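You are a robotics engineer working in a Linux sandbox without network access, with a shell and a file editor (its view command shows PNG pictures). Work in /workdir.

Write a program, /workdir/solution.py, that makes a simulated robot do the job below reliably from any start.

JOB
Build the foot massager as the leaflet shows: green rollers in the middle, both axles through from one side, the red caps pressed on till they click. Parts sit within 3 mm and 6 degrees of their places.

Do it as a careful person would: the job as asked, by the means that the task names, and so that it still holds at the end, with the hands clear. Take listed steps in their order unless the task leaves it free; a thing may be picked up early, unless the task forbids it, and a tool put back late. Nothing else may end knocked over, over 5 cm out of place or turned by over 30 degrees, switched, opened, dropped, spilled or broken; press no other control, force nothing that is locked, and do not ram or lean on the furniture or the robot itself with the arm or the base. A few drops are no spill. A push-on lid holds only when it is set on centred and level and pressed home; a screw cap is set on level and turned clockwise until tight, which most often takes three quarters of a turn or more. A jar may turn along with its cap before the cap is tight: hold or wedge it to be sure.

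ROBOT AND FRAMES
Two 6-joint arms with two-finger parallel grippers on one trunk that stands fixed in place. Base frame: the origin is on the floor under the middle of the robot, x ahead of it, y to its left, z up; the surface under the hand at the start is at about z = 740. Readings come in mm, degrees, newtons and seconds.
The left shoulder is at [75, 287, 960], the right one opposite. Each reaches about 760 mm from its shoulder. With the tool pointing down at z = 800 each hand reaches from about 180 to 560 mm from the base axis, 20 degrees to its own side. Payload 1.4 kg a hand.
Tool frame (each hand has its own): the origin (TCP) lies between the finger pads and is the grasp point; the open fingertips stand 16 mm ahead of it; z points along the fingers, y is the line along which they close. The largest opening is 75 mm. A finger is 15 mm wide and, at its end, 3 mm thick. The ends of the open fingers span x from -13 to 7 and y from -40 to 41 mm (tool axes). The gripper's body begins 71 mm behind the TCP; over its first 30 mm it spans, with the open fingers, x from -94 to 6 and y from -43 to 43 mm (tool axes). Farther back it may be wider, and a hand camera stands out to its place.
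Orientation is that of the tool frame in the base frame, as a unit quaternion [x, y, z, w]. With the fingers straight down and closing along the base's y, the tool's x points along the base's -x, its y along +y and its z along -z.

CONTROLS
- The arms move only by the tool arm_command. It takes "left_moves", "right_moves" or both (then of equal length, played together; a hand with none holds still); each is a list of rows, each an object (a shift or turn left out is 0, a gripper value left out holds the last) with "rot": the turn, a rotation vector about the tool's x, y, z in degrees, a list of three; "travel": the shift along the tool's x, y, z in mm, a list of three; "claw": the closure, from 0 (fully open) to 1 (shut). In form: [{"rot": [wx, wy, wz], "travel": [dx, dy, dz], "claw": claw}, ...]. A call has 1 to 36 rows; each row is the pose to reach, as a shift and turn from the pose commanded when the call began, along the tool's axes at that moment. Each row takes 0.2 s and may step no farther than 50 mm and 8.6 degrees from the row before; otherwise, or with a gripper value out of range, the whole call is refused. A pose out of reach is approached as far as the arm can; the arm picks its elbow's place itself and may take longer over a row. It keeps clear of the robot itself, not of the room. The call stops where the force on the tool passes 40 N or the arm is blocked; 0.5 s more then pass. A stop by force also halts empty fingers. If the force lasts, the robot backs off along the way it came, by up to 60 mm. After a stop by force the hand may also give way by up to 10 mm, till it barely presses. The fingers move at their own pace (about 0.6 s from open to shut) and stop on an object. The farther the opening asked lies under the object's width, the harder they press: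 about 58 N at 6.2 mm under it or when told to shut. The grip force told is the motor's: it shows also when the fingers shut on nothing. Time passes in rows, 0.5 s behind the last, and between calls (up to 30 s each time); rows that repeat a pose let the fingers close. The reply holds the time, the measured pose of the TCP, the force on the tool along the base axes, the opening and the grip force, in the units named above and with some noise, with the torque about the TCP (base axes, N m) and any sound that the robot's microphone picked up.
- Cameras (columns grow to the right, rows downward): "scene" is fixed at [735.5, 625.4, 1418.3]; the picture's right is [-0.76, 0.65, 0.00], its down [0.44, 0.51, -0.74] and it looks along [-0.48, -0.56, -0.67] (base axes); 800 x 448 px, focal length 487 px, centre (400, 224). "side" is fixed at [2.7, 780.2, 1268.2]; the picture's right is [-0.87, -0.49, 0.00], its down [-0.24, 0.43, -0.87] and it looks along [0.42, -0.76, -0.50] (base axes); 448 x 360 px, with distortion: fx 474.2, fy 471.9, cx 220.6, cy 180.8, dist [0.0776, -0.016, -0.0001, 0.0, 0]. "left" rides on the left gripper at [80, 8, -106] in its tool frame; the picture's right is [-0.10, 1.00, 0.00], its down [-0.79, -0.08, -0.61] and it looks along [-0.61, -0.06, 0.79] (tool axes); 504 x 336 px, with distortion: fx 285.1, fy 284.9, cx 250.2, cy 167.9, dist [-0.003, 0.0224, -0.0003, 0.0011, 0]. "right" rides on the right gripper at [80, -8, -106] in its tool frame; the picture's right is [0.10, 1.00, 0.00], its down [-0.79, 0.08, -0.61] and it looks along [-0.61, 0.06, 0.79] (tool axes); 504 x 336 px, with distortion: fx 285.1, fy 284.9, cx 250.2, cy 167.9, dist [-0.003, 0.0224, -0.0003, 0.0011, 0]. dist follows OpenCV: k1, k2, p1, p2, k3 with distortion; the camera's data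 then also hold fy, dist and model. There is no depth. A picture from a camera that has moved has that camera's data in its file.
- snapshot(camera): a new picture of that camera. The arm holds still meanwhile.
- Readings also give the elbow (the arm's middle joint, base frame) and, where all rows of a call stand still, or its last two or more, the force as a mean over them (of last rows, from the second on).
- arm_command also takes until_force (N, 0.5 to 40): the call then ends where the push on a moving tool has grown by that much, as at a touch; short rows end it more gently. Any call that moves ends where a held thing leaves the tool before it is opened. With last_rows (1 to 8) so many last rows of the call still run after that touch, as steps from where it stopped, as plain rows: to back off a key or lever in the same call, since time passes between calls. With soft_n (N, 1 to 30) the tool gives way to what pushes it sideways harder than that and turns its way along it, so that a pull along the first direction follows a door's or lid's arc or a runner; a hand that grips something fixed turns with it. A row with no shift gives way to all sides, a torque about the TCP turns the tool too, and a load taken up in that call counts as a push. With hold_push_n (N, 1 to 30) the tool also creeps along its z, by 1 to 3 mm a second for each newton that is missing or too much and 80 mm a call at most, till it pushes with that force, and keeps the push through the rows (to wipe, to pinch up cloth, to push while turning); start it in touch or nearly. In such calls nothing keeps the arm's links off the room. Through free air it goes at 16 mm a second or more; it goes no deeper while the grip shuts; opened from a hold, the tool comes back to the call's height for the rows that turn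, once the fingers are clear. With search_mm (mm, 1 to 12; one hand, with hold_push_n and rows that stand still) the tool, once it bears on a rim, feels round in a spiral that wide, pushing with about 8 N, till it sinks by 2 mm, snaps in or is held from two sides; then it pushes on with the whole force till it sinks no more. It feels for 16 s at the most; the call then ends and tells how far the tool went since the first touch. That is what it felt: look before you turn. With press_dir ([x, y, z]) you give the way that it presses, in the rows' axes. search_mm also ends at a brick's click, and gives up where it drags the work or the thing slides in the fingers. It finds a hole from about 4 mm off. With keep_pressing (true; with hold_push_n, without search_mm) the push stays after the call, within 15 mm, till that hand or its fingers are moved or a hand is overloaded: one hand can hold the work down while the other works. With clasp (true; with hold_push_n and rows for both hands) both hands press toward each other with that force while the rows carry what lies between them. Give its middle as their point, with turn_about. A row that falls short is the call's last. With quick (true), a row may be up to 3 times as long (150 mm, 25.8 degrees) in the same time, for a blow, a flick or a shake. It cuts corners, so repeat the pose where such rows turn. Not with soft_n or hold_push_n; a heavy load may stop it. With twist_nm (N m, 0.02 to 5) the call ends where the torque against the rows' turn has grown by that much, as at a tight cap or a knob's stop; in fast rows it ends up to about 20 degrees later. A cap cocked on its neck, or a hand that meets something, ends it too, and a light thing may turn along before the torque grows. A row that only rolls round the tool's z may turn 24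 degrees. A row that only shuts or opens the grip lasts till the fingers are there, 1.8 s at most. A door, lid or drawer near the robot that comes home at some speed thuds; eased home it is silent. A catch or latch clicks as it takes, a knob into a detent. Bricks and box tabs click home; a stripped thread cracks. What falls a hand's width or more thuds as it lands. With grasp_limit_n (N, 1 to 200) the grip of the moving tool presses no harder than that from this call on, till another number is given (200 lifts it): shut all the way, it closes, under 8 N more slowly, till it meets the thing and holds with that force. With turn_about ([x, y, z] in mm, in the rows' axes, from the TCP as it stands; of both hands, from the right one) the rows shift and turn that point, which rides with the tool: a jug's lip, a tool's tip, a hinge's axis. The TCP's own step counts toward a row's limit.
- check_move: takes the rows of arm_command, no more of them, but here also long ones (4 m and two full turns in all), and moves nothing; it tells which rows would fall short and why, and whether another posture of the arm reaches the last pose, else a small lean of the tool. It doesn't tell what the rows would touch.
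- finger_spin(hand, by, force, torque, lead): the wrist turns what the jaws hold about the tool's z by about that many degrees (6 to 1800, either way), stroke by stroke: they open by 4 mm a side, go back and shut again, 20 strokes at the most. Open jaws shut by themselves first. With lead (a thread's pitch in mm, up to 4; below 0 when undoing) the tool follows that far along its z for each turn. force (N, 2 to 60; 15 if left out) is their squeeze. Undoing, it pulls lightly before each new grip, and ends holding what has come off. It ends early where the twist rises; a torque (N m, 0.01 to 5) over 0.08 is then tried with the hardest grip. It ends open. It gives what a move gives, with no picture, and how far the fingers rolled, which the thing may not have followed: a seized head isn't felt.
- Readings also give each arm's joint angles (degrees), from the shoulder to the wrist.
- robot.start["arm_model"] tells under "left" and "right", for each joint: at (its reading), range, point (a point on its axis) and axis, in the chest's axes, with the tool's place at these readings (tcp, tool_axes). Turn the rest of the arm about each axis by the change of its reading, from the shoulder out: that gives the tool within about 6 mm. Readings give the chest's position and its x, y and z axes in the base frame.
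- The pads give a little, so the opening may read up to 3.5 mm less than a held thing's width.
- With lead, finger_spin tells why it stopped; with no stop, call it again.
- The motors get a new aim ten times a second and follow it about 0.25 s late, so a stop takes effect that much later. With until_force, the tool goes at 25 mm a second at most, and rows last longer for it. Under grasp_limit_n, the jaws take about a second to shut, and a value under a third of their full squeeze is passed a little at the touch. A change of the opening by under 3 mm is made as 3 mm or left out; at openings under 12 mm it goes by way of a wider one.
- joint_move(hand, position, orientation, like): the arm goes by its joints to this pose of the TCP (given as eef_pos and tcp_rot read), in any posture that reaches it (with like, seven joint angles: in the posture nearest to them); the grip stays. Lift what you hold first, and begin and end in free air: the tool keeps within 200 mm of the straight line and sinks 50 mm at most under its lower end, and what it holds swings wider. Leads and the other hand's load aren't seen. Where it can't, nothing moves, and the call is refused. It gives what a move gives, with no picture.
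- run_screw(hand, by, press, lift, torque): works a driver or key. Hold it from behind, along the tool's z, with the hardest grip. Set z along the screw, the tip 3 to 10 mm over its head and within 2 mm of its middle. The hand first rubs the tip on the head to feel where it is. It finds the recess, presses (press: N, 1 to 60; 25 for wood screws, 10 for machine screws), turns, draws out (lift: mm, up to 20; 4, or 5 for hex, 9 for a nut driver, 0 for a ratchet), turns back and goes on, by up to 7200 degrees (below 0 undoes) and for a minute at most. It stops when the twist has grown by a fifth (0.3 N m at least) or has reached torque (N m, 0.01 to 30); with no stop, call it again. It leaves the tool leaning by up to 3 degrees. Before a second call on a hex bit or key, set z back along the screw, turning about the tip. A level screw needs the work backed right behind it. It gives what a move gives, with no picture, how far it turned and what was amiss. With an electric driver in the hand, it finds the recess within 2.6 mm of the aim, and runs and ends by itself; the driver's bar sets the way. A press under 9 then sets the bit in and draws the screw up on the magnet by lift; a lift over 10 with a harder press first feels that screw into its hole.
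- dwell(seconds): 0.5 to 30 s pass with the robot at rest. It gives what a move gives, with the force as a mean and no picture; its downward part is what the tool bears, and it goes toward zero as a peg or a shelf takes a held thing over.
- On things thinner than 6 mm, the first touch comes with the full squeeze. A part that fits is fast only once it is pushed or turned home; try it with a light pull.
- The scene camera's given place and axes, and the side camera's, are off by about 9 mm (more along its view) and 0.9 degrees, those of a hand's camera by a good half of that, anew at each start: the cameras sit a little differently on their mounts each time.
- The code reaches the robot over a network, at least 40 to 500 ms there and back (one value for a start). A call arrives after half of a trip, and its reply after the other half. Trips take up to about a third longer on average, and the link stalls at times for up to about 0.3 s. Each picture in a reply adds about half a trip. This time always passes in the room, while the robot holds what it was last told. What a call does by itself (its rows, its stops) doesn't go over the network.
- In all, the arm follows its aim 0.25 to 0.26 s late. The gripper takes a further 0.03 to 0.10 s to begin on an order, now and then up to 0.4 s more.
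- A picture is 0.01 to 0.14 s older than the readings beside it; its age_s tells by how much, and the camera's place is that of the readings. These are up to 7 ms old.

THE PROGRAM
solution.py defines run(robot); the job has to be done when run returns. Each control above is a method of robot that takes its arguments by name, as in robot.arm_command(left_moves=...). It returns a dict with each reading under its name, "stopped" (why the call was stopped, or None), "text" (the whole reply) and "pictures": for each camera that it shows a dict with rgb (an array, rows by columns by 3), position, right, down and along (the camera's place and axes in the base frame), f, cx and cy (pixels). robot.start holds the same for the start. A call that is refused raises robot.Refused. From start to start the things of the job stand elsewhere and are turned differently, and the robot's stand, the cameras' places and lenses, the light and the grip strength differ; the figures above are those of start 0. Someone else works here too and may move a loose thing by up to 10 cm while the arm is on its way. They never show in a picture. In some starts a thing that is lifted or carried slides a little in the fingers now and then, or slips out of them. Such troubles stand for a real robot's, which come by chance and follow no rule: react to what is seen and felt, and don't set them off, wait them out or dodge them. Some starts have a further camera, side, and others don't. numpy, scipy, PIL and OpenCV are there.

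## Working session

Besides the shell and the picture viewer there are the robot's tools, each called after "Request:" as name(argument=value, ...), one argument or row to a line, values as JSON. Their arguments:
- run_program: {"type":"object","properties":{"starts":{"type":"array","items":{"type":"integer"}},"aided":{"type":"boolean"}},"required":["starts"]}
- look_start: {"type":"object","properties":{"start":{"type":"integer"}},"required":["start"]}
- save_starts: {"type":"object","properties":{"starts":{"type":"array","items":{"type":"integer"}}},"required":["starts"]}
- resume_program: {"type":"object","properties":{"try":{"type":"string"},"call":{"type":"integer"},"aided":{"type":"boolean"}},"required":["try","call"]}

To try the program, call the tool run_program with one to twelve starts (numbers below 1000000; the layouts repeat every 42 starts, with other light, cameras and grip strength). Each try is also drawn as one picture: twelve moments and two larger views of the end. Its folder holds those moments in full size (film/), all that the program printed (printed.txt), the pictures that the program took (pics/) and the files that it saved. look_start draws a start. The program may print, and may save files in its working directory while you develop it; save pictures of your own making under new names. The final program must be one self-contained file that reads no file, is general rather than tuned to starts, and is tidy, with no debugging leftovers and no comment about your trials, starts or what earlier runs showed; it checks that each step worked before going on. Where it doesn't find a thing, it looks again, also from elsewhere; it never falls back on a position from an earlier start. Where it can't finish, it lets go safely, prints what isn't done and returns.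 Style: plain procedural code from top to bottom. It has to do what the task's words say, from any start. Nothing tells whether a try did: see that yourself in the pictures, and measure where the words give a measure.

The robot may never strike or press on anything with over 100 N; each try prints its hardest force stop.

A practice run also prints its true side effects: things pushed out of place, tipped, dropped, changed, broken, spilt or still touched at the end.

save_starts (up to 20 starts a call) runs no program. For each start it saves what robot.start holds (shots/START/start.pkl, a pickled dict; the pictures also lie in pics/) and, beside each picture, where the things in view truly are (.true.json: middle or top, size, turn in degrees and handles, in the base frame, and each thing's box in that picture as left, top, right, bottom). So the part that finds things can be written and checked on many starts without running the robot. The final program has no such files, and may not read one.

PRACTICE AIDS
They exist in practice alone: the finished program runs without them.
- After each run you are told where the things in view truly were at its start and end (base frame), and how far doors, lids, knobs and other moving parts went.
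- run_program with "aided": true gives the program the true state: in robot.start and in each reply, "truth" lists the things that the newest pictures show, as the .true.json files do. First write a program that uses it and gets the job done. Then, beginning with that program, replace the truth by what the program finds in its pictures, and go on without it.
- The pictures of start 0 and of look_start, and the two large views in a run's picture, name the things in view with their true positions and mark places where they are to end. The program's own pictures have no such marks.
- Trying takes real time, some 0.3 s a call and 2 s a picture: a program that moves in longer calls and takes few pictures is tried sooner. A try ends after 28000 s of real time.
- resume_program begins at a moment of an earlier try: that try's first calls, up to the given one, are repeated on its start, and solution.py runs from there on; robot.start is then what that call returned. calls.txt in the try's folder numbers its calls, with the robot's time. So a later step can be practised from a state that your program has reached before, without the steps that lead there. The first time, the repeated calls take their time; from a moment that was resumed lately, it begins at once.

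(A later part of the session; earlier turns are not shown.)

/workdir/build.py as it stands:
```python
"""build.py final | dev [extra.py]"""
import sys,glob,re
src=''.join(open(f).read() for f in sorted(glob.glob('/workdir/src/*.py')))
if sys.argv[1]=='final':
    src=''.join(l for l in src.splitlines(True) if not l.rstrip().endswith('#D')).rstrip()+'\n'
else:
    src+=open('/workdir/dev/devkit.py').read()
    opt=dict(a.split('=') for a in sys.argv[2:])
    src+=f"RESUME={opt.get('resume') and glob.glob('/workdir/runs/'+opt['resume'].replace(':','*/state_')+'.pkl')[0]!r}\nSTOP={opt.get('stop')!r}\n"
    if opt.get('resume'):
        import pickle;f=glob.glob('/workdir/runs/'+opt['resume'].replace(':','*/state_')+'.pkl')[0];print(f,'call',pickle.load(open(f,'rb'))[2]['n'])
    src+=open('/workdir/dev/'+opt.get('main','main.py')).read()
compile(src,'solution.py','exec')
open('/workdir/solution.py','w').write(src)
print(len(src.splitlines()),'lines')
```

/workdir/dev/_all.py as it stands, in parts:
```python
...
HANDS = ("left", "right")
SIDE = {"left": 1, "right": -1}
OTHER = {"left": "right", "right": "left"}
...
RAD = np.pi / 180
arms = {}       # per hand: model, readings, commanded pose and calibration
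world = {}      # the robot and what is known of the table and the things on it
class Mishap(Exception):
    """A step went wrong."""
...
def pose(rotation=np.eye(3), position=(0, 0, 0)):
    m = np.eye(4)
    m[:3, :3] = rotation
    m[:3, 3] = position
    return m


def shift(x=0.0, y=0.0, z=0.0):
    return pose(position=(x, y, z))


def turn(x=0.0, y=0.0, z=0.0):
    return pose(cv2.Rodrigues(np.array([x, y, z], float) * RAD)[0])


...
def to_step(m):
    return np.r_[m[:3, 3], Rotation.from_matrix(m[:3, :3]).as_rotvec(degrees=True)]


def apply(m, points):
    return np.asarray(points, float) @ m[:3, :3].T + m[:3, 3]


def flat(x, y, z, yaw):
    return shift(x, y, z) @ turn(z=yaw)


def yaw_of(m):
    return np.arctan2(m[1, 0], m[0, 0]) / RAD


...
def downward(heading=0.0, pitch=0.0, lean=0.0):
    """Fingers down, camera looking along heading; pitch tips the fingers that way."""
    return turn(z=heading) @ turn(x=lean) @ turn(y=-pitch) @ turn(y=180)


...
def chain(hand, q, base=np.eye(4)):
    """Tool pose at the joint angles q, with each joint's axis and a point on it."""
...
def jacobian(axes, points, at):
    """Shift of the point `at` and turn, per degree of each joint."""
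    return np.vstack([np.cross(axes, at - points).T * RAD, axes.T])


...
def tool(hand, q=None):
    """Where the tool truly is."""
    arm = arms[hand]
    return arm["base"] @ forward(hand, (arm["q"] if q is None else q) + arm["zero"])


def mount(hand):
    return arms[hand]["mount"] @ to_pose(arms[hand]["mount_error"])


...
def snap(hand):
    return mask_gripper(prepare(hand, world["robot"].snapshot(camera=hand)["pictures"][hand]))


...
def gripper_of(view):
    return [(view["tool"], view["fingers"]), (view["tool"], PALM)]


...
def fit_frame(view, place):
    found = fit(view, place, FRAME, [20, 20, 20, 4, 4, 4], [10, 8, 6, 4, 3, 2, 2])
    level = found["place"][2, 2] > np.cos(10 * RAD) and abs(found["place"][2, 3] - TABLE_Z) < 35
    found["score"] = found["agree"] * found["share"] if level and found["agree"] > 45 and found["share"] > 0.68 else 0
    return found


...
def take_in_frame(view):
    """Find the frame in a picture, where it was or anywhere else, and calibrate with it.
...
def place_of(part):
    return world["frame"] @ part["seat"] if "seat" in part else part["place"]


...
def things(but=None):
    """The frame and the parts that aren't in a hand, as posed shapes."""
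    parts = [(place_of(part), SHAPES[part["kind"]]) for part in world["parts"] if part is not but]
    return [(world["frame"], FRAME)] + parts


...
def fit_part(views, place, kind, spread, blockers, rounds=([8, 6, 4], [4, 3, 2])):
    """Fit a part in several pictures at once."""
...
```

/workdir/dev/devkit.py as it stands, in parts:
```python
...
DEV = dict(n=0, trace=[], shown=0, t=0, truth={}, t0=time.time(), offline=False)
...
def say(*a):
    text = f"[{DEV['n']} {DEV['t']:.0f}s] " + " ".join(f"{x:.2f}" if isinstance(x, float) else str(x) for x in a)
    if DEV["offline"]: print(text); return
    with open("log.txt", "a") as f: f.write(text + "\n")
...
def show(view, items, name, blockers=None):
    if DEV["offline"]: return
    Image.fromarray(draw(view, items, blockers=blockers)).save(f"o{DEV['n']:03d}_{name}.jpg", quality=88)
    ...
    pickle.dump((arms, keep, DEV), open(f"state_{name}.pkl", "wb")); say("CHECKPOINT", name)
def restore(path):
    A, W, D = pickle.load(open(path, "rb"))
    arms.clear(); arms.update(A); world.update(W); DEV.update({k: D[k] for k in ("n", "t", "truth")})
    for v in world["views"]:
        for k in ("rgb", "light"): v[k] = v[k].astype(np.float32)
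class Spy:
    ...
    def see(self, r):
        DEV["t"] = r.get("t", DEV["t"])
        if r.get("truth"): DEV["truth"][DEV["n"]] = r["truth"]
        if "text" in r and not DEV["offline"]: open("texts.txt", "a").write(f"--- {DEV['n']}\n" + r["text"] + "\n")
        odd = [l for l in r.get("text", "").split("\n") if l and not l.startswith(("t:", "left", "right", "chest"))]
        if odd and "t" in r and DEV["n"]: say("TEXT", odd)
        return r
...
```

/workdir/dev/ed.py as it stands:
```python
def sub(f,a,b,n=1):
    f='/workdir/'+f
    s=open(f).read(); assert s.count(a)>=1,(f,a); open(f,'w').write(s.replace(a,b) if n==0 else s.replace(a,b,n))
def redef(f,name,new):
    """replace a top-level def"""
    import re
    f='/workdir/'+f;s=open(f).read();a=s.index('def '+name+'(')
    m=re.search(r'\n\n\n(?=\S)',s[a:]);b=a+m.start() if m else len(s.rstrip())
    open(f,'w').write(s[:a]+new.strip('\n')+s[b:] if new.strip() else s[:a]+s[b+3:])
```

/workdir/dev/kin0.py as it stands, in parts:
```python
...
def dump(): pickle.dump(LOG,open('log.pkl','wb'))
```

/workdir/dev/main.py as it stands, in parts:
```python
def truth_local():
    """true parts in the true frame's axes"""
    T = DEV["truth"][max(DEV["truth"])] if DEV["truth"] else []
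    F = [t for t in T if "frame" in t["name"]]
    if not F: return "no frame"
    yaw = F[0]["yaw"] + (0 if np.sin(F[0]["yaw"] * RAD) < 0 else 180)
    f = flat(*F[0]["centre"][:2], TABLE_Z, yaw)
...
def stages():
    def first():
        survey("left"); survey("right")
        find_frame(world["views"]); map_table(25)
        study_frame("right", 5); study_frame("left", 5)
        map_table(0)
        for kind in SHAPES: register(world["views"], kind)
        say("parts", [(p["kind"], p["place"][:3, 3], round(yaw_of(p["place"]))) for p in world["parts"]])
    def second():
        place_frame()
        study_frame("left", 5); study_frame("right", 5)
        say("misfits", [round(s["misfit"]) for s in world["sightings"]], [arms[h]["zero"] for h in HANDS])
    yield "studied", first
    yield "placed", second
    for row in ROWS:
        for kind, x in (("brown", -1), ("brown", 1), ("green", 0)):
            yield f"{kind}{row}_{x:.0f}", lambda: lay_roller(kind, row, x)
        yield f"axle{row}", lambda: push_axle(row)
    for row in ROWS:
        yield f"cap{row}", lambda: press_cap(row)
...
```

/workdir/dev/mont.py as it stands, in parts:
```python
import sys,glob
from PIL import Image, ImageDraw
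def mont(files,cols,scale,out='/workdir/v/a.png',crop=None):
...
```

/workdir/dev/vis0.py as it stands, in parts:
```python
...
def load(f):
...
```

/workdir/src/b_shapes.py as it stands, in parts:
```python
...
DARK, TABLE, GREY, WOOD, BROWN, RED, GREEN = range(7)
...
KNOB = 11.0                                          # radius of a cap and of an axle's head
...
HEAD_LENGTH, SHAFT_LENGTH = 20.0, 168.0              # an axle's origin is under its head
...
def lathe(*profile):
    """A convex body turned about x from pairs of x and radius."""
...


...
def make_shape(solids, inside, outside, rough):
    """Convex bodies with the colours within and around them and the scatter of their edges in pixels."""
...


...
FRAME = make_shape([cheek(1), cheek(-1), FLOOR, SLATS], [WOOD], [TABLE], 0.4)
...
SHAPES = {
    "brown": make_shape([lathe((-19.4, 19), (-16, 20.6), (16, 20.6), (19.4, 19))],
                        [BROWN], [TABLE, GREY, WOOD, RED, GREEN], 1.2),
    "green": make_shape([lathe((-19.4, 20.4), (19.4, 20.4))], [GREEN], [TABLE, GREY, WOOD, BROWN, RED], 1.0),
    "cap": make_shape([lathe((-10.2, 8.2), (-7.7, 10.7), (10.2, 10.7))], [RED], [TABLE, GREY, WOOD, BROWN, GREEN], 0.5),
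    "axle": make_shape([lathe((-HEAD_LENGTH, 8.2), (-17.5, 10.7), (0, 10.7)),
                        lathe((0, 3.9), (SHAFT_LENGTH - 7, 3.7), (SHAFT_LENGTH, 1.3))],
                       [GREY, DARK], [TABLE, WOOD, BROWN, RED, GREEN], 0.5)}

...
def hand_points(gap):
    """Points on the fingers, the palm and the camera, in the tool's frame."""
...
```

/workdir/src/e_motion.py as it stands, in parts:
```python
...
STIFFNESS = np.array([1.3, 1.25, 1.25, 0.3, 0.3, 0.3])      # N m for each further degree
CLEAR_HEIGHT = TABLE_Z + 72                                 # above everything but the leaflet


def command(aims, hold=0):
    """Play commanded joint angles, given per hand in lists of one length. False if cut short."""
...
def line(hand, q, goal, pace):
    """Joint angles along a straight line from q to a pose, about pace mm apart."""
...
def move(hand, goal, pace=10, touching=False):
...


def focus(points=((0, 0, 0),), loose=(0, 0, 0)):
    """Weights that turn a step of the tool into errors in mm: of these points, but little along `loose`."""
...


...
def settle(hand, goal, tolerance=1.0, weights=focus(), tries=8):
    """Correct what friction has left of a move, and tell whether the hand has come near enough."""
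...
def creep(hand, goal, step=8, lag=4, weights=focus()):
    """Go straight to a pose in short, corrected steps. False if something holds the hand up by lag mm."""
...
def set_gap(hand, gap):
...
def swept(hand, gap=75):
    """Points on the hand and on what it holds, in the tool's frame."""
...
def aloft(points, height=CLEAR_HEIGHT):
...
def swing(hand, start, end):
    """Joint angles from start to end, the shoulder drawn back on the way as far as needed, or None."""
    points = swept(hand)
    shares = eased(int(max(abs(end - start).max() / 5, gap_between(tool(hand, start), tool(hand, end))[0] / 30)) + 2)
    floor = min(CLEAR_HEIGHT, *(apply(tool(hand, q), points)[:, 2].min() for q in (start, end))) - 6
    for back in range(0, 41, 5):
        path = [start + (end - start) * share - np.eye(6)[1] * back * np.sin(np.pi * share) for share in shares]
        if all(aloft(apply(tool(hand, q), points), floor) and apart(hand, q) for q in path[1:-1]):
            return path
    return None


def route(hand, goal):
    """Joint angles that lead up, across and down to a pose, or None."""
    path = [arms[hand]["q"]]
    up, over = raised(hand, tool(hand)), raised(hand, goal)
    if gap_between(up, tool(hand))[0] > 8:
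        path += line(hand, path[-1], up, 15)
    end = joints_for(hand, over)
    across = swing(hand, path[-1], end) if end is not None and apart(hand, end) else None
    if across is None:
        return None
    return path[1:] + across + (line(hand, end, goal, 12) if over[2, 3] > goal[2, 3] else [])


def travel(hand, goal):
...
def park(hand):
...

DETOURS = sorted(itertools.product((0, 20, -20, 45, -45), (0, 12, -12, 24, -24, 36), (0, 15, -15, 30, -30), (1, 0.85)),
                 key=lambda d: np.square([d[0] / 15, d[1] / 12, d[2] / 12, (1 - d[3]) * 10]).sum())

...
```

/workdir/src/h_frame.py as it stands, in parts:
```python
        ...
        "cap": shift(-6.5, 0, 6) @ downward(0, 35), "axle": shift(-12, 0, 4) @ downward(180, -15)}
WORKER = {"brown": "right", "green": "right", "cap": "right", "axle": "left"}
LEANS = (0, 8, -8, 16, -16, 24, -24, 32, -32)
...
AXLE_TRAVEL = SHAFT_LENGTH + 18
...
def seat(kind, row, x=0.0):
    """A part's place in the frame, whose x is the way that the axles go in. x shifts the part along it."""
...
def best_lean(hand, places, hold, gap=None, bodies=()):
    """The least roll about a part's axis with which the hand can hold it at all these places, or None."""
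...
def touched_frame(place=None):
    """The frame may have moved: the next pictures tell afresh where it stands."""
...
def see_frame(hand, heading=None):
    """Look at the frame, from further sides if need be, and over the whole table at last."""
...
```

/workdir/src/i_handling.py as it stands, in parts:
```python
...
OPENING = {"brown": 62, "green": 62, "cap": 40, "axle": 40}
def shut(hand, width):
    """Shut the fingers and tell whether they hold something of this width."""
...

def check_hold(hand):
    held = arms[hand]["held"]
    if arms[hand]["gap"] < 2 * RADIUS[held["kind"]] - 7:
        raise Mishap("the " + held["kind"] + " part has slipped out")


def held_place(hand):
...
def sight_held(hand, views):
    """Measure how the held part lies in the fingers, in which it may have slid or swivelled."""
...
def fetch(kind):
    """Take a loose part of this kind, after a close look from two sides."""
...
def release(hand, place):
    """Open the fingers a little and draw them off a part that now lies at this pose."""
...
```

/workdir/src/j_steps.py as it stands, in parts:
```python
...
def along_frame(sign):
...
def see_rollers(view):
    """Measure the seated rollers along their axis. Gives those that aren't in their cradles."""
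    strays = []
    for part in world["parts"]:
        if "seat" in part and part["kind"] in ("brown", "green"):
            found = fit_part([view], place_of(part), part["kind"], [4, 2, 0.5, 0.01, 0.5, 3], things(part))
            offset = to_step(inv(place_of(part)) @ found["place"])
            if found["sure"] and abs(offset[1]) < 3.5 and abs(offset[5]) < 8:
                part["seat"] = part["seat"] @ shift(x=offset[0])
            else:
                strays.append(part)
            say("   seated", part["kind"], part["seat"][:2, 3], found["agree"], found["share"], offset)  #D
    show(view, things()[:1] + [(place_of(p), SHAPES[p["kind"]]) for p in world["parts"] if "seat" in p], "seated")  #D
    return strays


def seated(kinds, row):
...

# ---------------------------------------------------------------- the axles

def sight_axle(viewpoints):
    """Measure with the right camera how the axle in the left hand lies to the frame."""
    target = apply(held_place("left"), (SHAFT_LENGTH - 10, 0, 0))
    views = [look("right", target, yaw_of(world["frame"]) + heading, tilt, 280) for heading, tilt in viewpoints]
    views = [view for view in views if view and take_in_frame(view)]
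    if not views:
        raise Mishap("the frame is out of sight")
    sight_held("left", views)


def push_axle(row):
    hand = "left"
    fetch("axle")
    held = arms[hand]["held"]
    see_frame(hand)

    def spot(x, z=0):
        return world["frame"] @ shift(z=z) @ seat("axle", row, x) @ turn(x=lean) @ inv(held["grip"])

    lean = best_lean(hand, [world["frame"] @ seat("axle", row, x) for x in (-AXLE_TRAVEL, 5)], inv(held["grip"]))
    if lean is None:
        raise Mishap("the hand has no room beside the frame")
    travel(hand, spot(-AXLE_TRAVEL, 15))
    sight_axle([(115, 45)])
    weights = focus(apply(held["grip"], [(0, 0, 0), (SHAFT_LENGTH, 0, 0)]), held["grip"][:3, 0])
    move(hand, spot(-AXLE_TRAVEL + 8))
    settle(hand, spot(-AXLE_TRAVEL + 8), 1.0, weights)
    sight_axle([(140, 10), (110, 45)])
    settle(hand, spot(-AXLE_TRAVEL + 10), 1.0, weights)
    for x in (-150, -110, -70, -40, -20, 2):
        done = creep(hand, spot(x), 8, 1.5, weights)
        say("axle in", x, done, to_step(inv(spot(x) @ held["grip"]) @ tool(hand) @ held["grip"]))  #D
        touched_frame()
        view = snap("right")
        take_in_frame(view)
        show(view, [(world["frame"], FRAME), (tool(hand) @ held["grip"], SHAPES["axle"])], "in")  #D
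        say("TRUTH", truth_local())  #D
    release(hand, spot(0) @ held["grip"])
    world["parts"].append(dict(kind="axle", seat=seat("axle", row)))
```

```bash
cd /workdir; cat > /tmp/e1.py <<'E'
import sys; sys.path.insert(0,'/workdir/dev')
from ed import *
sub('src/b_shapes.py','make_shape([lathe((-19.4, 20.4), (19.4, 20.4))], [GREEN], [TABLE, GREY, WOOD, BROWN, RED], 1.0),',
 'make_shape([lathe((-19.4, 19.8), (-15, 20.5), (15, 20.5), (19.4, 19.8))],\n                        [GREEN], [TABLE, GREY, WOOD, BROWN, RED], 1.0),')
sub('src/b_shapes.py','lathe((0, 3.9), (SHAFT_LENGTH - 7, 3.7), (SHAFT_LENGTH, 1.3))],\n                       [GREY, DARK], [TABLE, WOOD, BROWN, RED, GREEN], 0.5)}',
 'lathe((0, 3.4), (SHAFT_LENGTH - 7, 3.4), (SHAFT_LENGTH, 1.3))],\n                       [GREY, DARK], [TABLE, WOOD, BROWN, RED, GREEN], 0.9)}')
redef('src/e_motion.py','apart','''
def apart(hand, q, other=None):
    """Whether the arms keep clear of each other with this one at the joint angles q."""
    clouds = []
    for each, angles in ((hand, q), (OTHER[hand], arms[OTHER[hand]]["q"] if other is None else other)):
        now, _, joints = chain(each, angles + arms[each]["zero"], arms[each]["base"])
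        bones = np.linspace(joints[2:5], [joints[3], joints[4], apply(now, (0, 0, -100))], 6).reshape(-1, 3)
        points = apply(now, hand_points(75))
        clouds.append(np.vstack([np.insert(bones, 3, 35, axis=1), np.insert(points, 3, 0, axis=1)]))
    first, second = clouds[0][:, None], clouds[1]
    return (norm(first[..., :3] - second[:, :3], axis=2) - first[..., 3] - second[:, 3]).min() > 25
''')
sub('src/e_motion.py','(0, 15, -15, 30, -30), (1, 0.85)),','(0, 15, -15, 30, -30),\n                                   (1, 0.85, 1.17)),')
redef('src/e_motion.py','look','''
def look(hand, target, heading, tilt, distance, off_axis=25, spare=()):
    """A picture of a point, seen at tilt from above toward heading or as nearly so as the arm can.

    The point is seen off_axis degrees from the fingers' direction; under 35 they cannot hide it.
    spare lists joint angles of the other arm for which room is to be left.
    """
    ray = np.array([-np.sin(off_axis * RAD), 0, np.cos(off_axis * RAD)])
    points = swept(hand)
    for swerve, tip, lean, scale in DETOURS:
        place = (shift(*target) @ downward(heading + swerve, tilt + tip - off_axis, lean)
                 @ shift(*-(mount(hand)[:3, 3] + ray * distance * scale)))
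        path = route(hand, place) if aloft(apply(place, points)) else None
        if path and all(apart(hand, path[-1], q) for q in spare):
            say("   look", hand, swerve, tip, lean, scale)  #D
            travel(hand, place)
            return snap(hand)
    return None
''')
s=open('/workdir/src/j_steps.py').read()
s=s[:s.index('# ---------------------------------------------------------------- the axles')]
s+='''# ---------------------------------------------------------------- the axles

AXLE_STAGES = (-157, -140, -100, -58, -18, 2)     # each ends just past a place where the tip may catch
AXLE_TILTS = ((0, 0), (0.8, 0), (0, 0.9), (0, -0.9), (-0.8, 0))


def sight_axle(viewpoints):
    """Measure with the right camera how the axle in the left hand lies to the frame."""
    target = apply(world["frame"], (-80, 0, 30))
    views = [look("right", target, yaw_of(world["frame"]) + heading, tilt, 310, 30) for heading, tilt in viewpoints]
    views = [view for view in views if view and take_in_frame(view)]
    if not views:
        raise Mishap("the frame is out of sight")
    sight_held("left", views)


def push_axle(row, failures):
    """Push an axle through a row, with the right camera watching that the frame isn't pushed along."""
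    hand = "left"
    fetch("axle")
    held = arms[hand]["held"]
    tilt = shift(x=SHAFT_LENGTH) @ turn(0, *AXLE_TILTS[failures % len(AXLE_TILTS)]) @ shift(x=-SHAFT_LENGTH)

    def spot(x, z=0):
        return (world["frame"] @ shift(z=z) @ seat("axle", row, -SHAFT_LENGTH) @ tilt @ shift(x=SHAFT_LENGTH + x)
                @ turn(x=lean) @ inv(held["grip"]))

    see_frame(hand)
    lean = best_lean(hand, [world["frame"] @ seat("axle", row, x) for x in (-AXLE_TRAVEL, 5)], inv(held["grip"]))
    if lean is None:
        raise Mishap("the hand has no room beside the frame")
    travel(hand, spot(-AXLE_TRAVEL, 15))
    sight_axle([(115, 45)])
    weights = focus(apply(held["grip"], [(0, 0, 0), (SHAFT_LENGTH, 0, 0)]), held["grip"][:3, 0])
    move(hand, spot(8 - AXLE_TRAVEL))
    settle(hand, spot(8 - AXLE_TRAVEL), 1.0, weights)
    sight_axle([(105, 45), (140, 10)])
    spare = line(hand, arms[hand]["q"], spot(5), 70)
    view = look("right", apply(world["frame"], (0, 0, 25)), yaw_of(world["frame"]) + 160, 30, 320, 28, spare)
    before = fit_frame(view, world["frame"]) if view else dict(score=0)
    if not before["score"]:
        raise Mishap("the frame is out of sight")
    settle(hand, spot(10 - AXLE_TRAVEL), 1.0, weights)
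    for x in AXLE_STAGES:
        done = creep(hand, spot(x), 8, 4, weights) and settle(hand, spot(x), 2, weights, 3)
        view = snap("right")  #D
        seen = fit_frame(view, before["place"])
        moved = to_step(inv(before["place"]) @ seen["place"])
        say("axle in", x, done, seen["agree"], seen["share"], moved, to_step(inv(spot(x) @ held["grip"]) @ held_place(hand)))  #D
        show(view, [(seen["place"], FRAME), (held_place(hand), SHAPES["axle"])], "in")  #D
        say("TRUTH", truth_local())  #D
        check_hold(hand)
        if x < 0 and (not done or not seen["score"] or moved[0] > 3.5):
            touched_frame(world["frame"] @ flat(*moved[:2], 0, moved[5]))
            creep(hand, spot(-AXLE_TRAVEL), 15, 8, weights)
            raise Mishap("the axle has caught on its way")
    touched_frame(world["frame"] @ flat(*moved[:2], 0, moved[5]))
    release(hand, spot(0) @ held["grip"])
    world["parts"].append(dict(kind="axle", seat=seat("axle", row)))


# ---------------------------------------------------------------- the caps

def strain(hand, point, force):
    """Degrees by which the joints give way when the hand pushes with this force at a point."""
    arm = arms[hand]
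    _, axes, points = chain(hand, arm["q"] + arm["zero"], arm["base"])
    return force @ jacobian(axes, points, point)[:3] / RAD / 1000 / STIFFNESS


def squeeze(point, way):
    """Press the hands together along a line until something clicks, and tell whether it did.

    The joints are commanded as much further as they give way, so that the hands keep their poses.
    """
    poses = {hand: tool(hand) for hand in HANDS}
    extra = {hand: np.zeros(6) for hand in HANDS}
    world["heard"] = ""
    for force in np.arange(3, 39, 1.5):
        poses["right"] = shift(*way * ((tool("right") - poses["right"])[:3, 3] @ way)) @ poses["right"]
        aims = {}
        for hand in HANDS:
            q = line(hand, arms[hand]["q"], poses[hand], 50)[-1]
            extra[hand] = np.clip(extra[hand] + 0.4 * (q - arms[hand]["q"]), -3, 3)
            aims[hand] = [q + arms[hand]["droop"] + extra[hand] + strain(hand, point, SIDE[hand] * force * way)]
        done = command(aims, hold=1)
        say("squeeze", force, done, [to_step(inv(world["frame"]) @ tool(h) @ inv(poses[h]) @ shift(*point) @ pose(world["frame"][:3, :3])) - np.r_[apply(inv(world["frame"]), point), 0, 0, 0] for h in HANDS], (tool("left") - tool("right"))[:3, 3] @ way, world["robot"].last["left_force"], world["robot"].last["right_force"])  #D
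        if not done or "click" in world["heard"]:
            break
    command({hand: list(np.linspace(arms[hand]["aim"], arms[hand]["q"] + arms[hand]["droop"], 9)[1:]) for hand in HANDS}, 1)
    return "click" in world["heard"]


def back_axle(row):
    """Take the head of a seated axle with the left hand."""
    hand = "left"
    see_frame(hand, along_frame(1))
    lean = best_lean(hand, [world["frame"] @ shift(z=z) @ seat("axle", row) for z in (0, 45)], BACKING, 40, things()[:1])
    if lean is None:
        raise Mishap("the hand has no room at the axle's head")
    place = seat("axle", row) @ turn(x=lean)
    set_gap(hand, OPENING["axle"])
    travel(hand, world["frame"] @ place @ shift(-25, 0, 45) @ BACKING)
    view = snap(hand)
    if not take_in_frame(view):
        raise Mishap("the frame is out of sight")
    part, = seated(["axle"], row)
    found = fit_part([view], place_of(part), "axle", [4, 0.5, 0.5, 0.01, 0.1, 0.1], things(part))
    say("head", found["agree"], found["share"], to_step(inv(place_of(part)) @ found["place"]))  #D
    show(view, [(world["frame"], FRAME), (found["place"], SHAPES["axle"])], "head", gripper_of(view) + things(part))  #D
    above = world["frame"] @ place @ shift(-4, 0, 24) @ BACKING
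    move(hand, above)
    settle(hand, above, 1.5)
    touched_frame()
    if creep(hand, world["frame"] @ place @ BACKING, 9):
        settle(hand, world["frame"] @ place @ BACKING, 1.2, tries=4)
    if not shut(hand, 2 * KNOB):
        let_go(hand, world["frame"] @ place)
        raise Mishap("the fingers missed the axle's head")
    return world["frame"] @ place


def let_go(hand, place):
    """Open the fingers round a head or a cap and draw them off it, backward and up."""
    set_gap(hand, OPENING["cap"])
    arms[hand]["held"] = None
    move(hand, shift(*place[:3, :3] @ (-15, 0, 45)) @ tool(hand), 8, touching=True)


def press_cap(row):
    """Press a cap on the tip of an axle, whose head the left hand holds against it."""
    hand = "right"
    fetch("cap")
    held = arms[hand]["held"]
    head = back_axle(row)

    def spot(x, z=0):
        return world["frame"] @ shift(z=z) @ seat("cap", row, x) @ turn(x=lean) @ inv(held["grip"])

    lean = best_lean(hand, [world["frame"] @ seat("cap", row, x) for x in (35, 0)], inv(held["grip"]))
    if lean is None:
        raise Mishap("the hand has no room at the axle's tip")
    weights = focus(apply(held["grip"], [(0, 0, 0), (40, 0, 0)]), held["grip"][:3, 0])
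    for x, z in ((35, 35), (26, 0)):
        travel(hand, spot(x, z)) if z else move(hand, spot(x, z))
        settle(hand, spot(x, z), 1.5, weights)
        view = snap(hand)
        take_in_frame(view)
        sight_held(hand, [view])
        show(view, [(world["frame"], FRAME), (held_place(hand), SHAPES["cap"])] + [(place_of(p), SHAPES["axle"]) for p in seated(["axle"], row)], "cap")  #D
        say("TRUTH", truth_local())  #D
    settle(hand, spot(22), 0.7, weights)
    for x in (17, 13, 9):
        done = creep(hand, spot(x), 5, 2, weights)
        snap(hand); say("cap on", x, done, to_step(inv(spot(x) @ held["grip"]) @ held_place(hand)), truth_local())  #D
    clicked = squeeze(held_place(hand)[:3, 3], world["frame"][:3, 0])
    snap(hand); say("clicked", clicked, truth_local())  #D
    let_go(hand, spot(0) @ held["grip"])
    let_go("left", head)
    world["parts"].append(dict(kind="cap", seat=seat("cap", row)))
    touched_frame()
    see_rollers(see_frame(hand, yaw_of(world["frame"]) + 90))
'''
open('/workdir/src/j_steps.py','w').write(s)
sub('src/h_frame.py','WORKER = {','BACKING = shift(-18, 0, 6) @ downward(0, 35)     # on the head of a seated axle\nWORKER = {')
sub('dev/main.py','push_axle(row)','push_axle(row, 0)')
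sub('dev/devkit.py','        DEV["t"] = r.get("t", DEV["t"])\n','        DEV["t"] = r.get("t", DEV["t"])\n        if "left_force" in r: self.last = r\n')
sub('dev/devkit.py','def restore(path):','''def dump(name, views, **more):
    if DEV["offline"]: return
    slim = [{k: (x if k not in ("rgb", "light") else x.astype(np.float16)) for k, x in v.items()} for v in views]
    keep = {k: v for k, v in world.items() if k in ("frame", "parts")}
    pickle.dump((arms, keep, slim, more, DEV["truth"][max(DEV["truth"])] if DEV["truth"] else None), open(f"d{DEV['n']:03d}_{name}.pkl", "wb"))
def undump(path):
    A, W, V, more, T = pickle.load(open(path, "rb"))
    arms.clear(); arms.update(A); world.update(W); DEV["truth"] = {0: T} if T else {}
    for v in V:
        for k in ("rgb", "light"): v[k] = v[k].astype(np.float32)
    return V, more
def restore(path):''')
sub('src/i_handling.py','''    check_hold(hand)
    held = arms[hand]["held"]
    blockers''','''    check_hold(hand)
    dump("held", views, hand=hand)  #D
    held = arms[hand]["held"]
    blockers''')
sub('src/j_steps.py','''    strays = []
''','''    dump("seated", [view])  #D
    strays = []
''')
E
python3 /tmp/e1.py; python3 build.py dev resume=019:green1_0; grep -n "^211\|^212" runs/019_start0/calls.txt
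```

```text
/workdir/runs/019_start0/state_green1_0.pkl call 211
1767 lines
211:211 364.4 s snapshot
212:212 368.6 s arm_command
```

```bash
cd /workdir; sed -i 's/view = snap("right")  #D/view = snap("right")/' src/j_steps.py; python3 build.py dev resume=019:green1_0
```

```text
/workdir/runs/019_start0/state_green1_0.pkl call 211
1767 lines
```

Request:
resume_program(
  try="019_start0",
  call=211,
  aided=true,
)

```text
start 0: the program ran to its end; ended at 456 s after 68 calls; force stops 0; side effects: none; picture: runs/020_start0/film.png
truly, at the start (base frame, mm): massager frame middle [426.0, 309.0, 767.0], turned 79.0 degrees; ribbed roller middle [426.0, -170.0, 772.0], turned 65.0 degrees; studded roller middle [426.0, -310.0, 772.0], turned -96.0 degrees; ribbed roller middle [351.0, -240.0, 772.0], turned -145.0 degrees; ribbed roller middle [351.0, -310.0, 772.0], turned -158.0 degrees; studded roller middle [351.0, -170.0, 772.0], turned -12.0 degrees; ribbed roller middle [426.0, -240.0, 772.0], turned -96.0 degrees; steel axle middle [254.0, 271.0, 760.0], turned 0.0 degrees; steel axle middle [308.0, 271.0, 760.0], turned 0.0 degrees; axle cap middle [291.0, -211.0, 761.0], turned 90.0 degrees; axle cap middle [291.0, -271.0, 761.0], turned 90.0 degrees; leaflet middle [659.0, 95.0, 873.0], turned -93.0 degrees
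truly, at the end (base frame, mm): massager frame middle [335.0, -6.0, 767.0], turned 74.0 degrees; ribbed roller middle [376.0, 19.0, 774.0], turned -16.0 degrees; studded roller middle [426.0, -310.0, 772.0], turned -96.0 degrees; ribbed roller middle [355.0, -56.0, 774.0], turned -16.0 degrees; ribbed roller middle [351.0, -310.0, 772.0], turned -158.0 degrees; studded roller middle [365.0, -19.0, 774.0], turned -16.0 degrees; ribbed roller middle [426.0, -240.0, 772.0], turned -96.0 degrees; steel axle middle [254.0, 271.0, 760.0], turned 0.0 degrees; steel axle middle [367.0, -13.0, 775.0], turned -16.0 degrees; axle cap middle [291.0, -211.0, 761.0], turned 90.0 degrees; axle cap middle [291.0, -271.0, 761.0], turned 90.0 degrees; leaflet middle [659.0, 95.0, 873.0], turned -93.0 degrees
```

```bash
cd /workdir; ./lg | grep -v "held seen [-1-9]"
```

```text
/workdir/runs/020_start0/
[213 370s]    look left 0 0 0 1
[217 378s] close look axle 307 0.97 2 [ 0.3 -1.9  0.9  0.   1.1  0.2]
[222 384s] shut left 20.70
[223 387s]    look left 0 0 0 1
[226 394s] frame seen left 132 0.98 [-1.1 -0.6 -0.6 -0.3 -0.1 -0.1]
[228 402s]    look right 0 0 0 1
[230 406s] frame seen right 139 0.99 [-0.7  0.6  0.1 -0.2 -0.6 -0.1]
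[230 406s] held seen 0 1 39 0.97 1 [ 0.   0.4  1.  -0.  -0.2  0.2]
[236 413s]    settle left [2.8 2.3 1.9 3.2 2.4 0.9]
[236 413s]    look right 0 0 0 1
[238 415s]    look right 0 24 0 1
[240 418s] frame seen right 149 0.93 [ 0.   0.3  0.1 -0.1 -0.4 -0.1]
[240 418s] frame seen right 116 0.97 [ 0.1 -0.5 -0.7 -0.2 -0.2  0. ]
[240 418s] held seen 0 2 131 0.94 2 [-0.2  0.5 -1.1 -0.  -0.  -0.4]
[240 418s]    look right 0 0 0 1
[244 423s]    settle left [1.8 1.8 0.8]
[248 426s] axle in -157 True 123 1.00 [0.1 0.  0.  0.  0.  0. ] [-1.6 -0.3 -0.6 -0.2  0.2  0.2]
[248 426s] TRUTH frame [335.0, -6.0, 767.0] 254.0 ribb[-41.7  32.8  33. ] ribb[41.6 32.7 33. ] stud[ 2.  32.8 33. ]
[252 430s] axle in -140 True 121 0.99 [ 0.1 -0.1 -0.1  0.   0.   0.1] [-0.3  0.1  0.3  0.3  0.1 -0.1]
[252 430s] TRUTH frame [335.0, -6.0, 767.0] 254.0 ribb[-38.5  32.7  35. ] ribb[41.6 32.7 33. ] stud[ 2.  32.8 33. ]
[259 436s] axle in -100 True 126 0.99 [-0.1  0.2 -0.1 -0.   0.   0. ] [-1.3  0.6 -0.4 -0.3  0.  -0.1]
[259 436s] TRUTH frame [335.0, -6.0, 767.0] 254.0 ribb[-36.3  32.2  35. ] ribb[42.6 33.  33. ] stud[ 3.3 32.1 34. ] stee[-103.1   32.9   35. ]
[266 443s] axle in -58 True 121 0.99 [ 0.   0.2 -0.1  0.1  0.   0. ] [-3.4  0.3  0.1 -0.3  0.2 -0.1]
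[266 443s] TRUTH frame [335.0, -6.0, 767.0] 254.0 ribb[-35.3  32.5  35. ] ribb[42.8 32.  35. ] stud[ 3.3 32.1 35. ] stee[-63.5  32.8  35. ]
[273 449s] axle in -18 True 120 0.99 [-0.1  0.2 -0.1  0.1  0.   0. ] [-2.3 -0.8 -0.3 -0.7  0.3  0.3]
[273 449s] TRUTH frame [335.0, -6.0, 767.0] 254.0 ribb[-35.3  32.5  35. ] ribb[42.8 32.  35. ] stud[ 3.3 32.1 35. ] stee[-22.   33.2  36. ]
[277 453s] axle in 2 True 114 0.98 [-0.   0.1 -0.1  0.1  0.   0.1] [-1.7 -0.9 -0.1 -0.5  0.3  0.3]
[277 453s] TRUTH frame [335.0, -6.0, 767.0] 254.0 ribb[-35.3  32.5  35. ] ribb[42.8 32.  35. ] stud[ 4.2 32.4 35. ] stee[-2.1 32.7 35. ]
[279 456s] TRUTH frame [335.0, -6.0, 767.0] 254.0 ribb[-35.3  32.5  34. ] ribb[42.6 33.  34. ] stud[ 4.2 32.4 34. ] stee[-2.1 32.7 35. ]
[279 456s] Traceback (most recent call last):
  File "solution.py", line 1763, in run
    step(); say("TRUTH", truth_local()); checkpoint(name)
  File "solution.py", line 1747, in <lambda>
    yield f"{kind}{row}_{x:.0f}", lambda: lay_roller(kind, row, x)
  File "solution.py", line 1457, in lay_roller
    fetch(kind)
  File "solution.py", line 1374, in fetch
    park(OTHER[hand])
  File "solution.py", line 810, in park
    travel(hand, shift(270, SIDE[hand] * 330, 920) @ downward())
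  File "solution.py", line 802, in travel
    raise Mishap("there is no free way for the " + hand + " hand")
<run_path>.Mishap: there is no free way for the left hand

[279 456s] real 284.85
```

```bash
cd /workdir; cat > /tmp/e1.py <<'E'
import sys; sys.path.insert(0,'/workdir/dev')
from ed import *
sub('src/e_motion.py','"""Whether the arms keep clear of each other with this one at the joint angles q."""','"""The distance between the arms with this one at the joint angles q."""')
sub('src/e_motion.py','second[:, 3]).min() > 25','second[:, 3]).min()')
sub('src/e_motion.py','''    for back in range(0, 41, 5):''','''    margin = min(ARM_MARGIN, apart(hand, start) - 5)
    for back in range(0, 41, 5):''')
sub('src/e_motion.py','and apart(hand, q) for q in path[1:-1]','and apart(hand, q) > margin for q in path[1:-1]')
sub('src/e_motion.py','if end is not None and apart(hand, end) else None','if end is not None and apart(hand, end) > ARM_MARGIN else None')
sub('src/e_motion.py','all(apart(hand, path[-1], q) for q in spare)','all(apart(hand, path[-1], q) > ARM_MARGIN for q in spare)')
sub('src/e_motion.py','''# above everything but the leaflet
''','''# above everything but the leaflet
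ARM_MARGIN = 25
''')
sub('src/j_steps.py','''    release(hand, spot(0) @ held["grip"])
''','''    park("right")
    release(hand, spot(0) @ held["grip"])
''')
E
python3 /tmp/e1.py; python3 build.py dev resume=020:axle1
```

```text
/workdir/runs/020_start0/state_axle1.pkl call 279
1770 lines
```

Request:
resume_program(
  try="020_start0",
  call=279,
  aided=true,
)

```text
start 0: the program ran to its end; ended at 743 s after 186 calls; force stops 2, the hardest at 54 N; side effects: fr cap0 is still touched; picture: runs/021_start0/film.png
truly, at the start (base frame, mm): massager frame middle [426.0, 309.0, 767.0], turned 79.0 degrees; ribbed roller middle [426.0, -170.0, 772.0], turned 65.0 degrees; studded roller middle [426.0, -310.0, 772.0], turned -96.0 degrees; ribbed roller middle [351.0, -240.0, 772.0], turned -145.0 degrees; ribbed roller middle [351.0, -310.0, 772.0], turned -158.0 degrees; studded roller middle [351.0, -170.0, 772.0], turned -12.0 degrees; ribbed roller middle [426.0, -240.0, 772.0], turned -96.0 degrees; steel axle middle [254.0, 271.0, 760.0], turned 0.0 degrees; steel axle middle [308.0, 271.0, 760.0], turned 0.0 degrees; axle cap middle [291.0, -211.0, 761.0], turned 90.0 degrees; axle cap middle [291.0, -271.0, 761.0], turned 90.0 degrees; leaflet middle [659.0, 95.0, 873.0], turned -93.0 degrees
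truly, at the end (base frame, mm): massager frame middle [335.0, -6.0, 767.0], turned 74.0 degrees; ribbed roller middle [376.0, 19.0, 774.0], turned -16.0 degrees; studded roller middle [302.0, 0.0, 774.0], turned -16.0 degrees; ribbed roller middle [355.0, -56.0, 774.0], turned -16.0 degrees; ribbed roller middle [291.0, -38.0, 774.0], turned -16.0 degrees; studded roller middle [365.0, -19.0, 774.0], turned -16.0 degrees; ribbed roller middle [313.0, 37.0, 774.0], turned -16.0 degrees; steel axle middle [303.0, 5.0, 775.0], turned -16.0 degrees; steel axle middle [367.0, -13.0, 775.0], turned -16.0 degrees; axle cap middle [291.0, -211.0, 761.0], turned -82.0 degrees; axle cap middle [291.0, -271.0, 761.0], turned 90.0 degrees; leaflet middle [659.0, 95.0, 873.0], turned -93.0 degrees
```

```bash
cd /workdir; ./lg | grep -v "held seen [-1-9]" | grep -v "look [lr].* 0 0 0 1"
```

```text
/workdir/runs/021_start0/
[285 472s] close look brown 126 0.80 2 [-3.6 -9.   0.2  0.   0.2 -3.6]
[290 478s] shut right 43.20
[293 484s] frame seen right 117 1.00 [ 1.8 -0.  -0.3 -0.  -0.4 -0.2]
[295 488s] held seen 0 1 49 0.80 1 [-3.3 -0.   1.2 -0.   0.7 -0. ]
[295 488s] frame seen right 107 0.95 [-1.5 -0.8 -0.3 -0.1 -0.2  0.1]
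[296 489s]    settle right [4.1 0.2]
[306 500s]    settle right [10.1  6.6  6.3  6.3]
[306 500s] laid 0 0 [-39.4 -33.9  35.8]
[310 509s] frame seen right 161 0.98 [ 0.   0.5  0.1  0.1 -0.2  0. ]
[310 509s]    seated brown [-46.  33.] 21 0.75 [ 1.7  0.3 -0.1 -0.  -0.  -0.5]
[310 509s]    seated brown [44.6 33. ] 21 1.00 [-0.7  0.3 -0.  -0.  -0.  -0.5]
[310 509s]    seated green [ 3.4 33. ] 56 1.00 [-1.4  1.1 -0.1 -0.  -0.   0.4]
[310 509s]    seated brown [-43.6 -33. ] 34 0.94 [ 2.1  0.6 -0.   0.  -0.  -0.7]
[310 509s] TRUTH frame [335.0, -6.0, 767.0] 254.0 ribb[-35.3  32.5  34. ] ribb[42.6 33.  34. ] stud[ 3.3 32.1 34. ] ribb[-42.6 -33.   33. ] stee[-2.1 32.7 35. ]
[315 520s] close look brown 149 0.91 2 [-2.2 -6.8  4.6 -0.   0.3  0.3]
[317 523s]    settle right [2.  1.1]
[321 528s] shut right 42.80
[324 534s] frame seen right 117 1.00 [ 1.2 -0.3 -0.4  0.  -0.4 -0.1]
[326 538s] held seen 0 1 63 0.88 1 [-2.7 -0.1  0.5 -0.   1.  -0. ]
[326 538s] frame seen right 157 0.98 [-1.2 -1.6  0.   0.  -0.   0.1]
[329 541s]    settle right [5.  1.5 1.  0.6]
[339 552s]    settle right [8.1 4.2 3.1 2.8]
[339 552s] laid 0 0 [ 43.  -33.   35.9]
[343 561s] frame seen right 164 0.98 [-0.1  0.4  0.3  0.1  0.   0. ]
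[343 561s]    seated brown [-45.  33.] 20 0.67 [-1.   0.7 -0.1  0.   0.   0.2]
[343 561s]    seated brown [44.5 33. ] 19 1.00 [ 0.1 -0.1 -0.  -0.  -0.  -0.8]
[343 561s]    seated green [ 3.4 33. ] 56 1.00 [-0.   0.8 -0.1  0.   0.   0.1]
[343 561s]    seated brown [-44.8 -33. ] 35 1.00 [ 1.2  0.7 -0.   0.  -0.  -1.4]
[343 561s]    seated brown [ 38.5 -33. ] 54 0.96 [ 3.   0.7 -0.1 -0.   0.1 -0.1]
[343 561s] TRUTH frame [335.0, -6.0, 767.0] 254.0 ribb[-35.3  32.5  34. ] ribb[42.6 33.  34. ] ribb[ 38.8 -33.6  33. ] stud[ 3.3 32.1 34. ] ribb[-42.6 -33.   33. ] stee[-2.1 32.7 35. ]
[348 572s] close look green 164 0.98 2 [-1.4 -7.9  3.8 -0.  -0.1  0.2]
[350 576s]    settle right [2.1 1. ]
[356 582s]    settle right [2.  1.6 2.3 1.2]
[357 584s] shut right 43.00
[360 590s] frame seen right 120 1.00 [ 1.2  0.4 -0.4  0.  -0.4 -0.2]
[362 594s] held seen 0 1 84 0.84 1 [ 1.5 -0.  -0.4 -0.   0.8 -0. ]
[362 594s] frame seen right 89 0.98 [-1.4 -0.9 -0.5  0.1  0.1 -0.1]
[366 598s]    settle right [1.5 1.2 2.2 2.2 0.3]
[374 607s]    settle right [5.7 0.7]
[374 607s] laid 0 0 [ -3.3 -32.9  35.2]
[378 616s] frame seen right 161 0.98 [-0.2  0.3 -0.2  0.  -0.1  0. ]
[378 616s]    seated brown [-45.3  33. ] 21 0.70 [ 0.3  0.5 -0.1  0.   0.   0.2]
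[378 616s]    seated brown [44.5 33. ] 17 0.94 [-0.  -0.2 -0.  -0.  -0.  -0.8]
[378 616s]    seated green [ 3.3 33. ] 56 1.00 [ 0.1  0.8 -0.1  0.  -0.  -0. ]
[378 616s]    seated brown [-45.3 -33. ] 33 0.94 [ 0.5  0.9 -0.   0.  -0.  -0.1]
[378 616s]    seated brown [ 38.9 -33. ] 48 0.98 [-0.3  0.2 -0.1 -0.   0.   0. ]
[378 616s]    seated green [ -2.3 -33. ] 67 1.00 [ 2.3  0.4  0.  -0.   0.   0.5]
[378 616s] TRUTH frame [335.0, -6.0, 767.0] 254.0 ribb[-35.3  32.5  34. ] stud[ -2.  -32.8  33. ] ribb[42.6 33.  34. ] ribb[ 39.7 -33.3  33. ] stud[ 3.3 32.1 34. ] ribb[-42.6 -33.   33. ] st
[384 630s] close look axle 303 0.94 2 [ 0.3 -0.9  0.2  0.  -0.5 -0.1]
[387 634s]    settle left [4.8 2.  1.1]
[391 638s]    settle left [2.2 0.9]
[392 639s] shut left 20.70
[396 650s] frame seen left 119 0.94 [-0.6  0.4 -0.4 -0.1 -0.2  0. ]
[400 661s] frame seen right 127 0.98 [-0.5 -0.1  0.1 -0.1 -0.4 -0.2]
[400 661s] held seen 0 1 85 0.90 1 [ 0.2  1.3  2.5 -0.   0.5  0.3]
[403 665s]    settle left [2.  3.2 0.9]
[405 667s]    look right 0 24 0 1
[407 670s] frame seen right 138 0.92 [-0.1  0.1 -0.1 -0.  -0.4 -0.2]
[407 670s] frame seen right 105 0.97 [-0.  -0.7 -0.5 -0.3  0.   0.1]
[407 670s] held seen 0 2 126 0.93 2 [ 0.9  0.6 -0.2 -0.   0.5 -0.2]
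[413 678s]    settle left [2.4 1.8 1.2 1.  0.3]
[417 681s] axle in -157 True 122 0.99 [-0.  -0.  -0.  -0.1  0.  -0. ] [-0.4  0.8 -0.1  0.2  0.1 -0.1]
[417 681s] TRUTH frame [335.0, -6.0, 767.0] 254.0 ribb[-35.3  32.5  34. ] stud[ -2.  -32.8  33. ] ribb[42.6 33.  34. ] ribb[ 39.7 -33.3  33. ] stud[ 3.3 32.1 34. ] ribb[-42.6 -33.   33. ] st
[421 684s] axle in -140 True 120 0.99 [-0.  -0.1  0.1  0.   0.   0. ] [-1.   0.  -0.5  0.2  0.   0.1]
[421 684s] TRUTH frame [335.0, -6.0, 767.0] 254.0 ribb[-35.3  32.5  34. ] stud[  0.2 -33.2  33. ] ribb[42.6 33.  34. ] ribb[ 39.7 -33.3  33. ] stud[ 3.3 32.1 34. ] ribb[-40.4 -33.4  34. ] st
[428 691s] axle in -100 True 115 1.00 [ 0.4 -0.   0.1 -0.  -0.   0. ] [-1.4  0.3 -0.3 -0.1  0.1  0. ]
[428 691s] TRUTH frame [335.0, -6.0, 767.0] 254.0 ribb[-35.3  32.5  34. ] stud[  3.3 -33.4  34. ] ribb[42.6 33.  34. ] ribb[ 42.9 -33.5  33. ] stud[ 3.3 32.1 34. ] ribb[-36.2 -33.3  35. ] st
[435 697s] axle in -58 True 116 0.99 [ 0.3 -0.   0.1 -0.   0.   0. ] [-0.8  0.3  0.2 -0.   0.2 -0.2]
[435 697s] TRUTH frame [335.0, -6.0, 767.0] 254.0 ribb[-35.3  32.5  34. ] stud[  3.6 -34.3  35. ] ribb[42.6 33.  34. ] ribb[ 42.2 -34.7  35. ] stud[ 3.3 32.1 34. ] ribb[-36.2 -33.3  35. ] st
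[442 704s] axle in -18 True 115 0.98 [ 0.3  0.   0.  -0.   0.1  0. ] [-1.2 -0.2 -0.4 -0.2  0.2  0.2]
[442 704s] TRUTH frame [335.0, -6.0, 767.0] 254.0 ribb[-35.3  32.5  34. ] stud[  3.3 -33.4  35. ] ribb[42.6 33.  34. ] ribb[ 42.9 -33.5  35. ] stud[ 3.3 32.1 34. ] ribb[-35.3 -33.   35. ] st
[446 707s] axle in 2 True 112 0.99 [ 0.5 -0.   0.1 -0.2  0.   0.1] [-1.5  0.  -0.4  0.   0.3  0.3]
[446 707s] TRUTH frame [335.0, -6.0, 767.0] 254.0 ribb[-35.3  32.5  34. ] stud[  3.3 -33.4  35. ] ribb[42.6 33.  34. ] ribb[ 42.9 -33.5  35. ] stud[ 4.2 32.4 34. ] ribb[-35.3 -33.   35. ] st
[449 714s] TRUTH frame [335.0, -6.0, 767.0] 254.0 ribb[-35.3  32.5  34. ] stud[  3.3 -33.4  34. ] ribb[42.6 33.  34. ] ribb[ 42.9 -33.5  34. ] stud[ 4.2 32.4 34. ] ribb[-35.3 -33.   34. ] st
[455 730s] close look cap 83 0.99 2 [-0.3 -7.1  0.1  0.   0.1 -0.1]
[455 730s]    hollow 66.42146 65.92206
[462 738s]    settle right [1.8 2.8 2.4 1.1]
[463 740s] shut right 21.80
[464 741s] TEXT ['stops so far: 1, the hardest at 54 N', 'stopped in row 5 (right hand): the force on the tool passed its limit at 54 N (the readings are from after the stop); the commanded 
[464 741s] HALT stopped in row 5 (right hand): the force on the tool passed its limit at 54 N (the readings are from after the stop); the commanded pose is now the measured one []
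[465 743s] TEXT ['stops so far: 2, the hardest at 54 N', 'stopped in row 4 (right hand): the force on the tool passed its limit at 48 N (the readings are from after the stop); the commanded 
[465 743s] HALT stopped in row 4 (right hand): the force on the tool passed its limit at 48 N (the readings are from after the stop); the commanded pose is now the measured one []
[465 743s] Traceback (most recent call last):
  File "solution.py", line 1766, in run
    step(); say("TRUTH", truth_local()); checkpoint(name)
  File "solution.py", line 1753, in <lambda>
    yield f"cap{row}", lambda: press_cap(row)
  File "solution.py", line 1626, in press_cap
    head = back_axle(row)
  File "solution.py", line 1588, in back_axle
    see_frame(hand, along_frame(1))
  File "solution.py", line 1239, in see_frame
    park(OTHER[hand])
  File "solution.py", line 812, in park
    travel(hand, shift(270, SIDE[hand] * 330, 920) @ downward())
  File "solution.py", line 807, in travel
    raise Mishap("the " + hand + " hand was stopped on its way")
<run_path>.Mishap: the right hand was stopped on its way

[465 743s] real 471.72
```

```bash
cd /workdir; awk '/^--- 462/,/^--- 466/' runs/021_start0/texts.txt | grep -v "^left\|^chest\|elbow" | cut -c1-300; python3 -c "
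import sys; sys.path.insert(0,'dev')
from mont import mont
d='runs/021_start0/'
mont([d+f for f in ['o455_look0.jpg','o455_look1.jpg']],2,0.95)"; ls runs/021_start0/film
```

```text
--- 462
t: 738.5
right_eef_pos: [292.1, -215.6, 764.6]
right_tcp_rot: [0.69, -0.665, -0.199, -0.205]
right_force: [0.9, 0.9, -1.1]
right_wrist_torque: [0.01, 0.04, -0.01]
right_finger_gap: 40.0
right_finger_force: 0.0
right_joint angles: [7.4, 15.6, 0.0, 145.6, 14.1, 57.1, -83.3]
right joints allow a turn about the tool's z of: [220.0, -30.0]
--- 463
t: 739.5
right_eef_pos: [291.1, -215.4, 764.8]
right_tcp_rot: [0.689, -0.666, -0.201, -0.205]
right_force: [2.4, -0.2, -0.2]
right_mean force: [1.8, 0.0, -0.76]
right_wrist_torque: [-0.07, 0.37, 0.08]
right_finger_gap: 21.8
right_finger_force: 58.3
right_joint angles: [7.4, 15.6, 0.0, 145.6, 14.2, 56.9, -83.2]
right joints allow a turn about the tool's z of: [220.0, -30.0]
--- 464
t: 741.2
right_eef_pos: [291.3, -215.7, 765.2]
right_tcp_rot: [0.693, -0.665, -0.194, -0.2]
right_force: [-1.9, 1.2, -0.1]
right_wrist_torque: [0.03, -0.64, -0.21]
right_finger_gap: 21.8
right_finger_force: 58.3
right_joint angles: [8.0, 15.2, 0.0, 145.7, 14.2, 58.0, -82.9]
right joints allow a turn about the tool's z of: [220.0, -30.0]
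stops so far: 1, the hardest at 54 N
stopped in row 5 (right hand): the force on the tool passed its limit at 54 N (the readings are from after the stop); the commanded pose is now the measured one
--- 465
t: 742.6
right_eef_pos: [291.5, -215.6, 765.3]
right_tcp_rot: [0.695, -0.665, -0.191, -0.198]
right_force: [-0.6, 0.6, -0.6]
right_wrist_torque: [-0.06, -0.32, -0.22]
right_finger_gap: 21.8
right_finger_force: 58.2
right_joint angles: [8.4, 15.1, 0.0, 145.7, 14.2, 58.4, -82.7]
right joints allow a turn about the tool's z of: [220.0, -30.0]
stops so far: 2, the hardest at 54 N
stopped in row 4 (right hand): the force on the tool passed its limit at 48 N (the readings are from after the stop); the commanded pose is now the measured one
00_364s.png
01_384s.png
02_428s.png
03_451s.png
04_475s.png
05_501s.png
06_561s.png
07_594s.png
08_630s.png
09_663s.png
10_736s.png
11_743s.png
```

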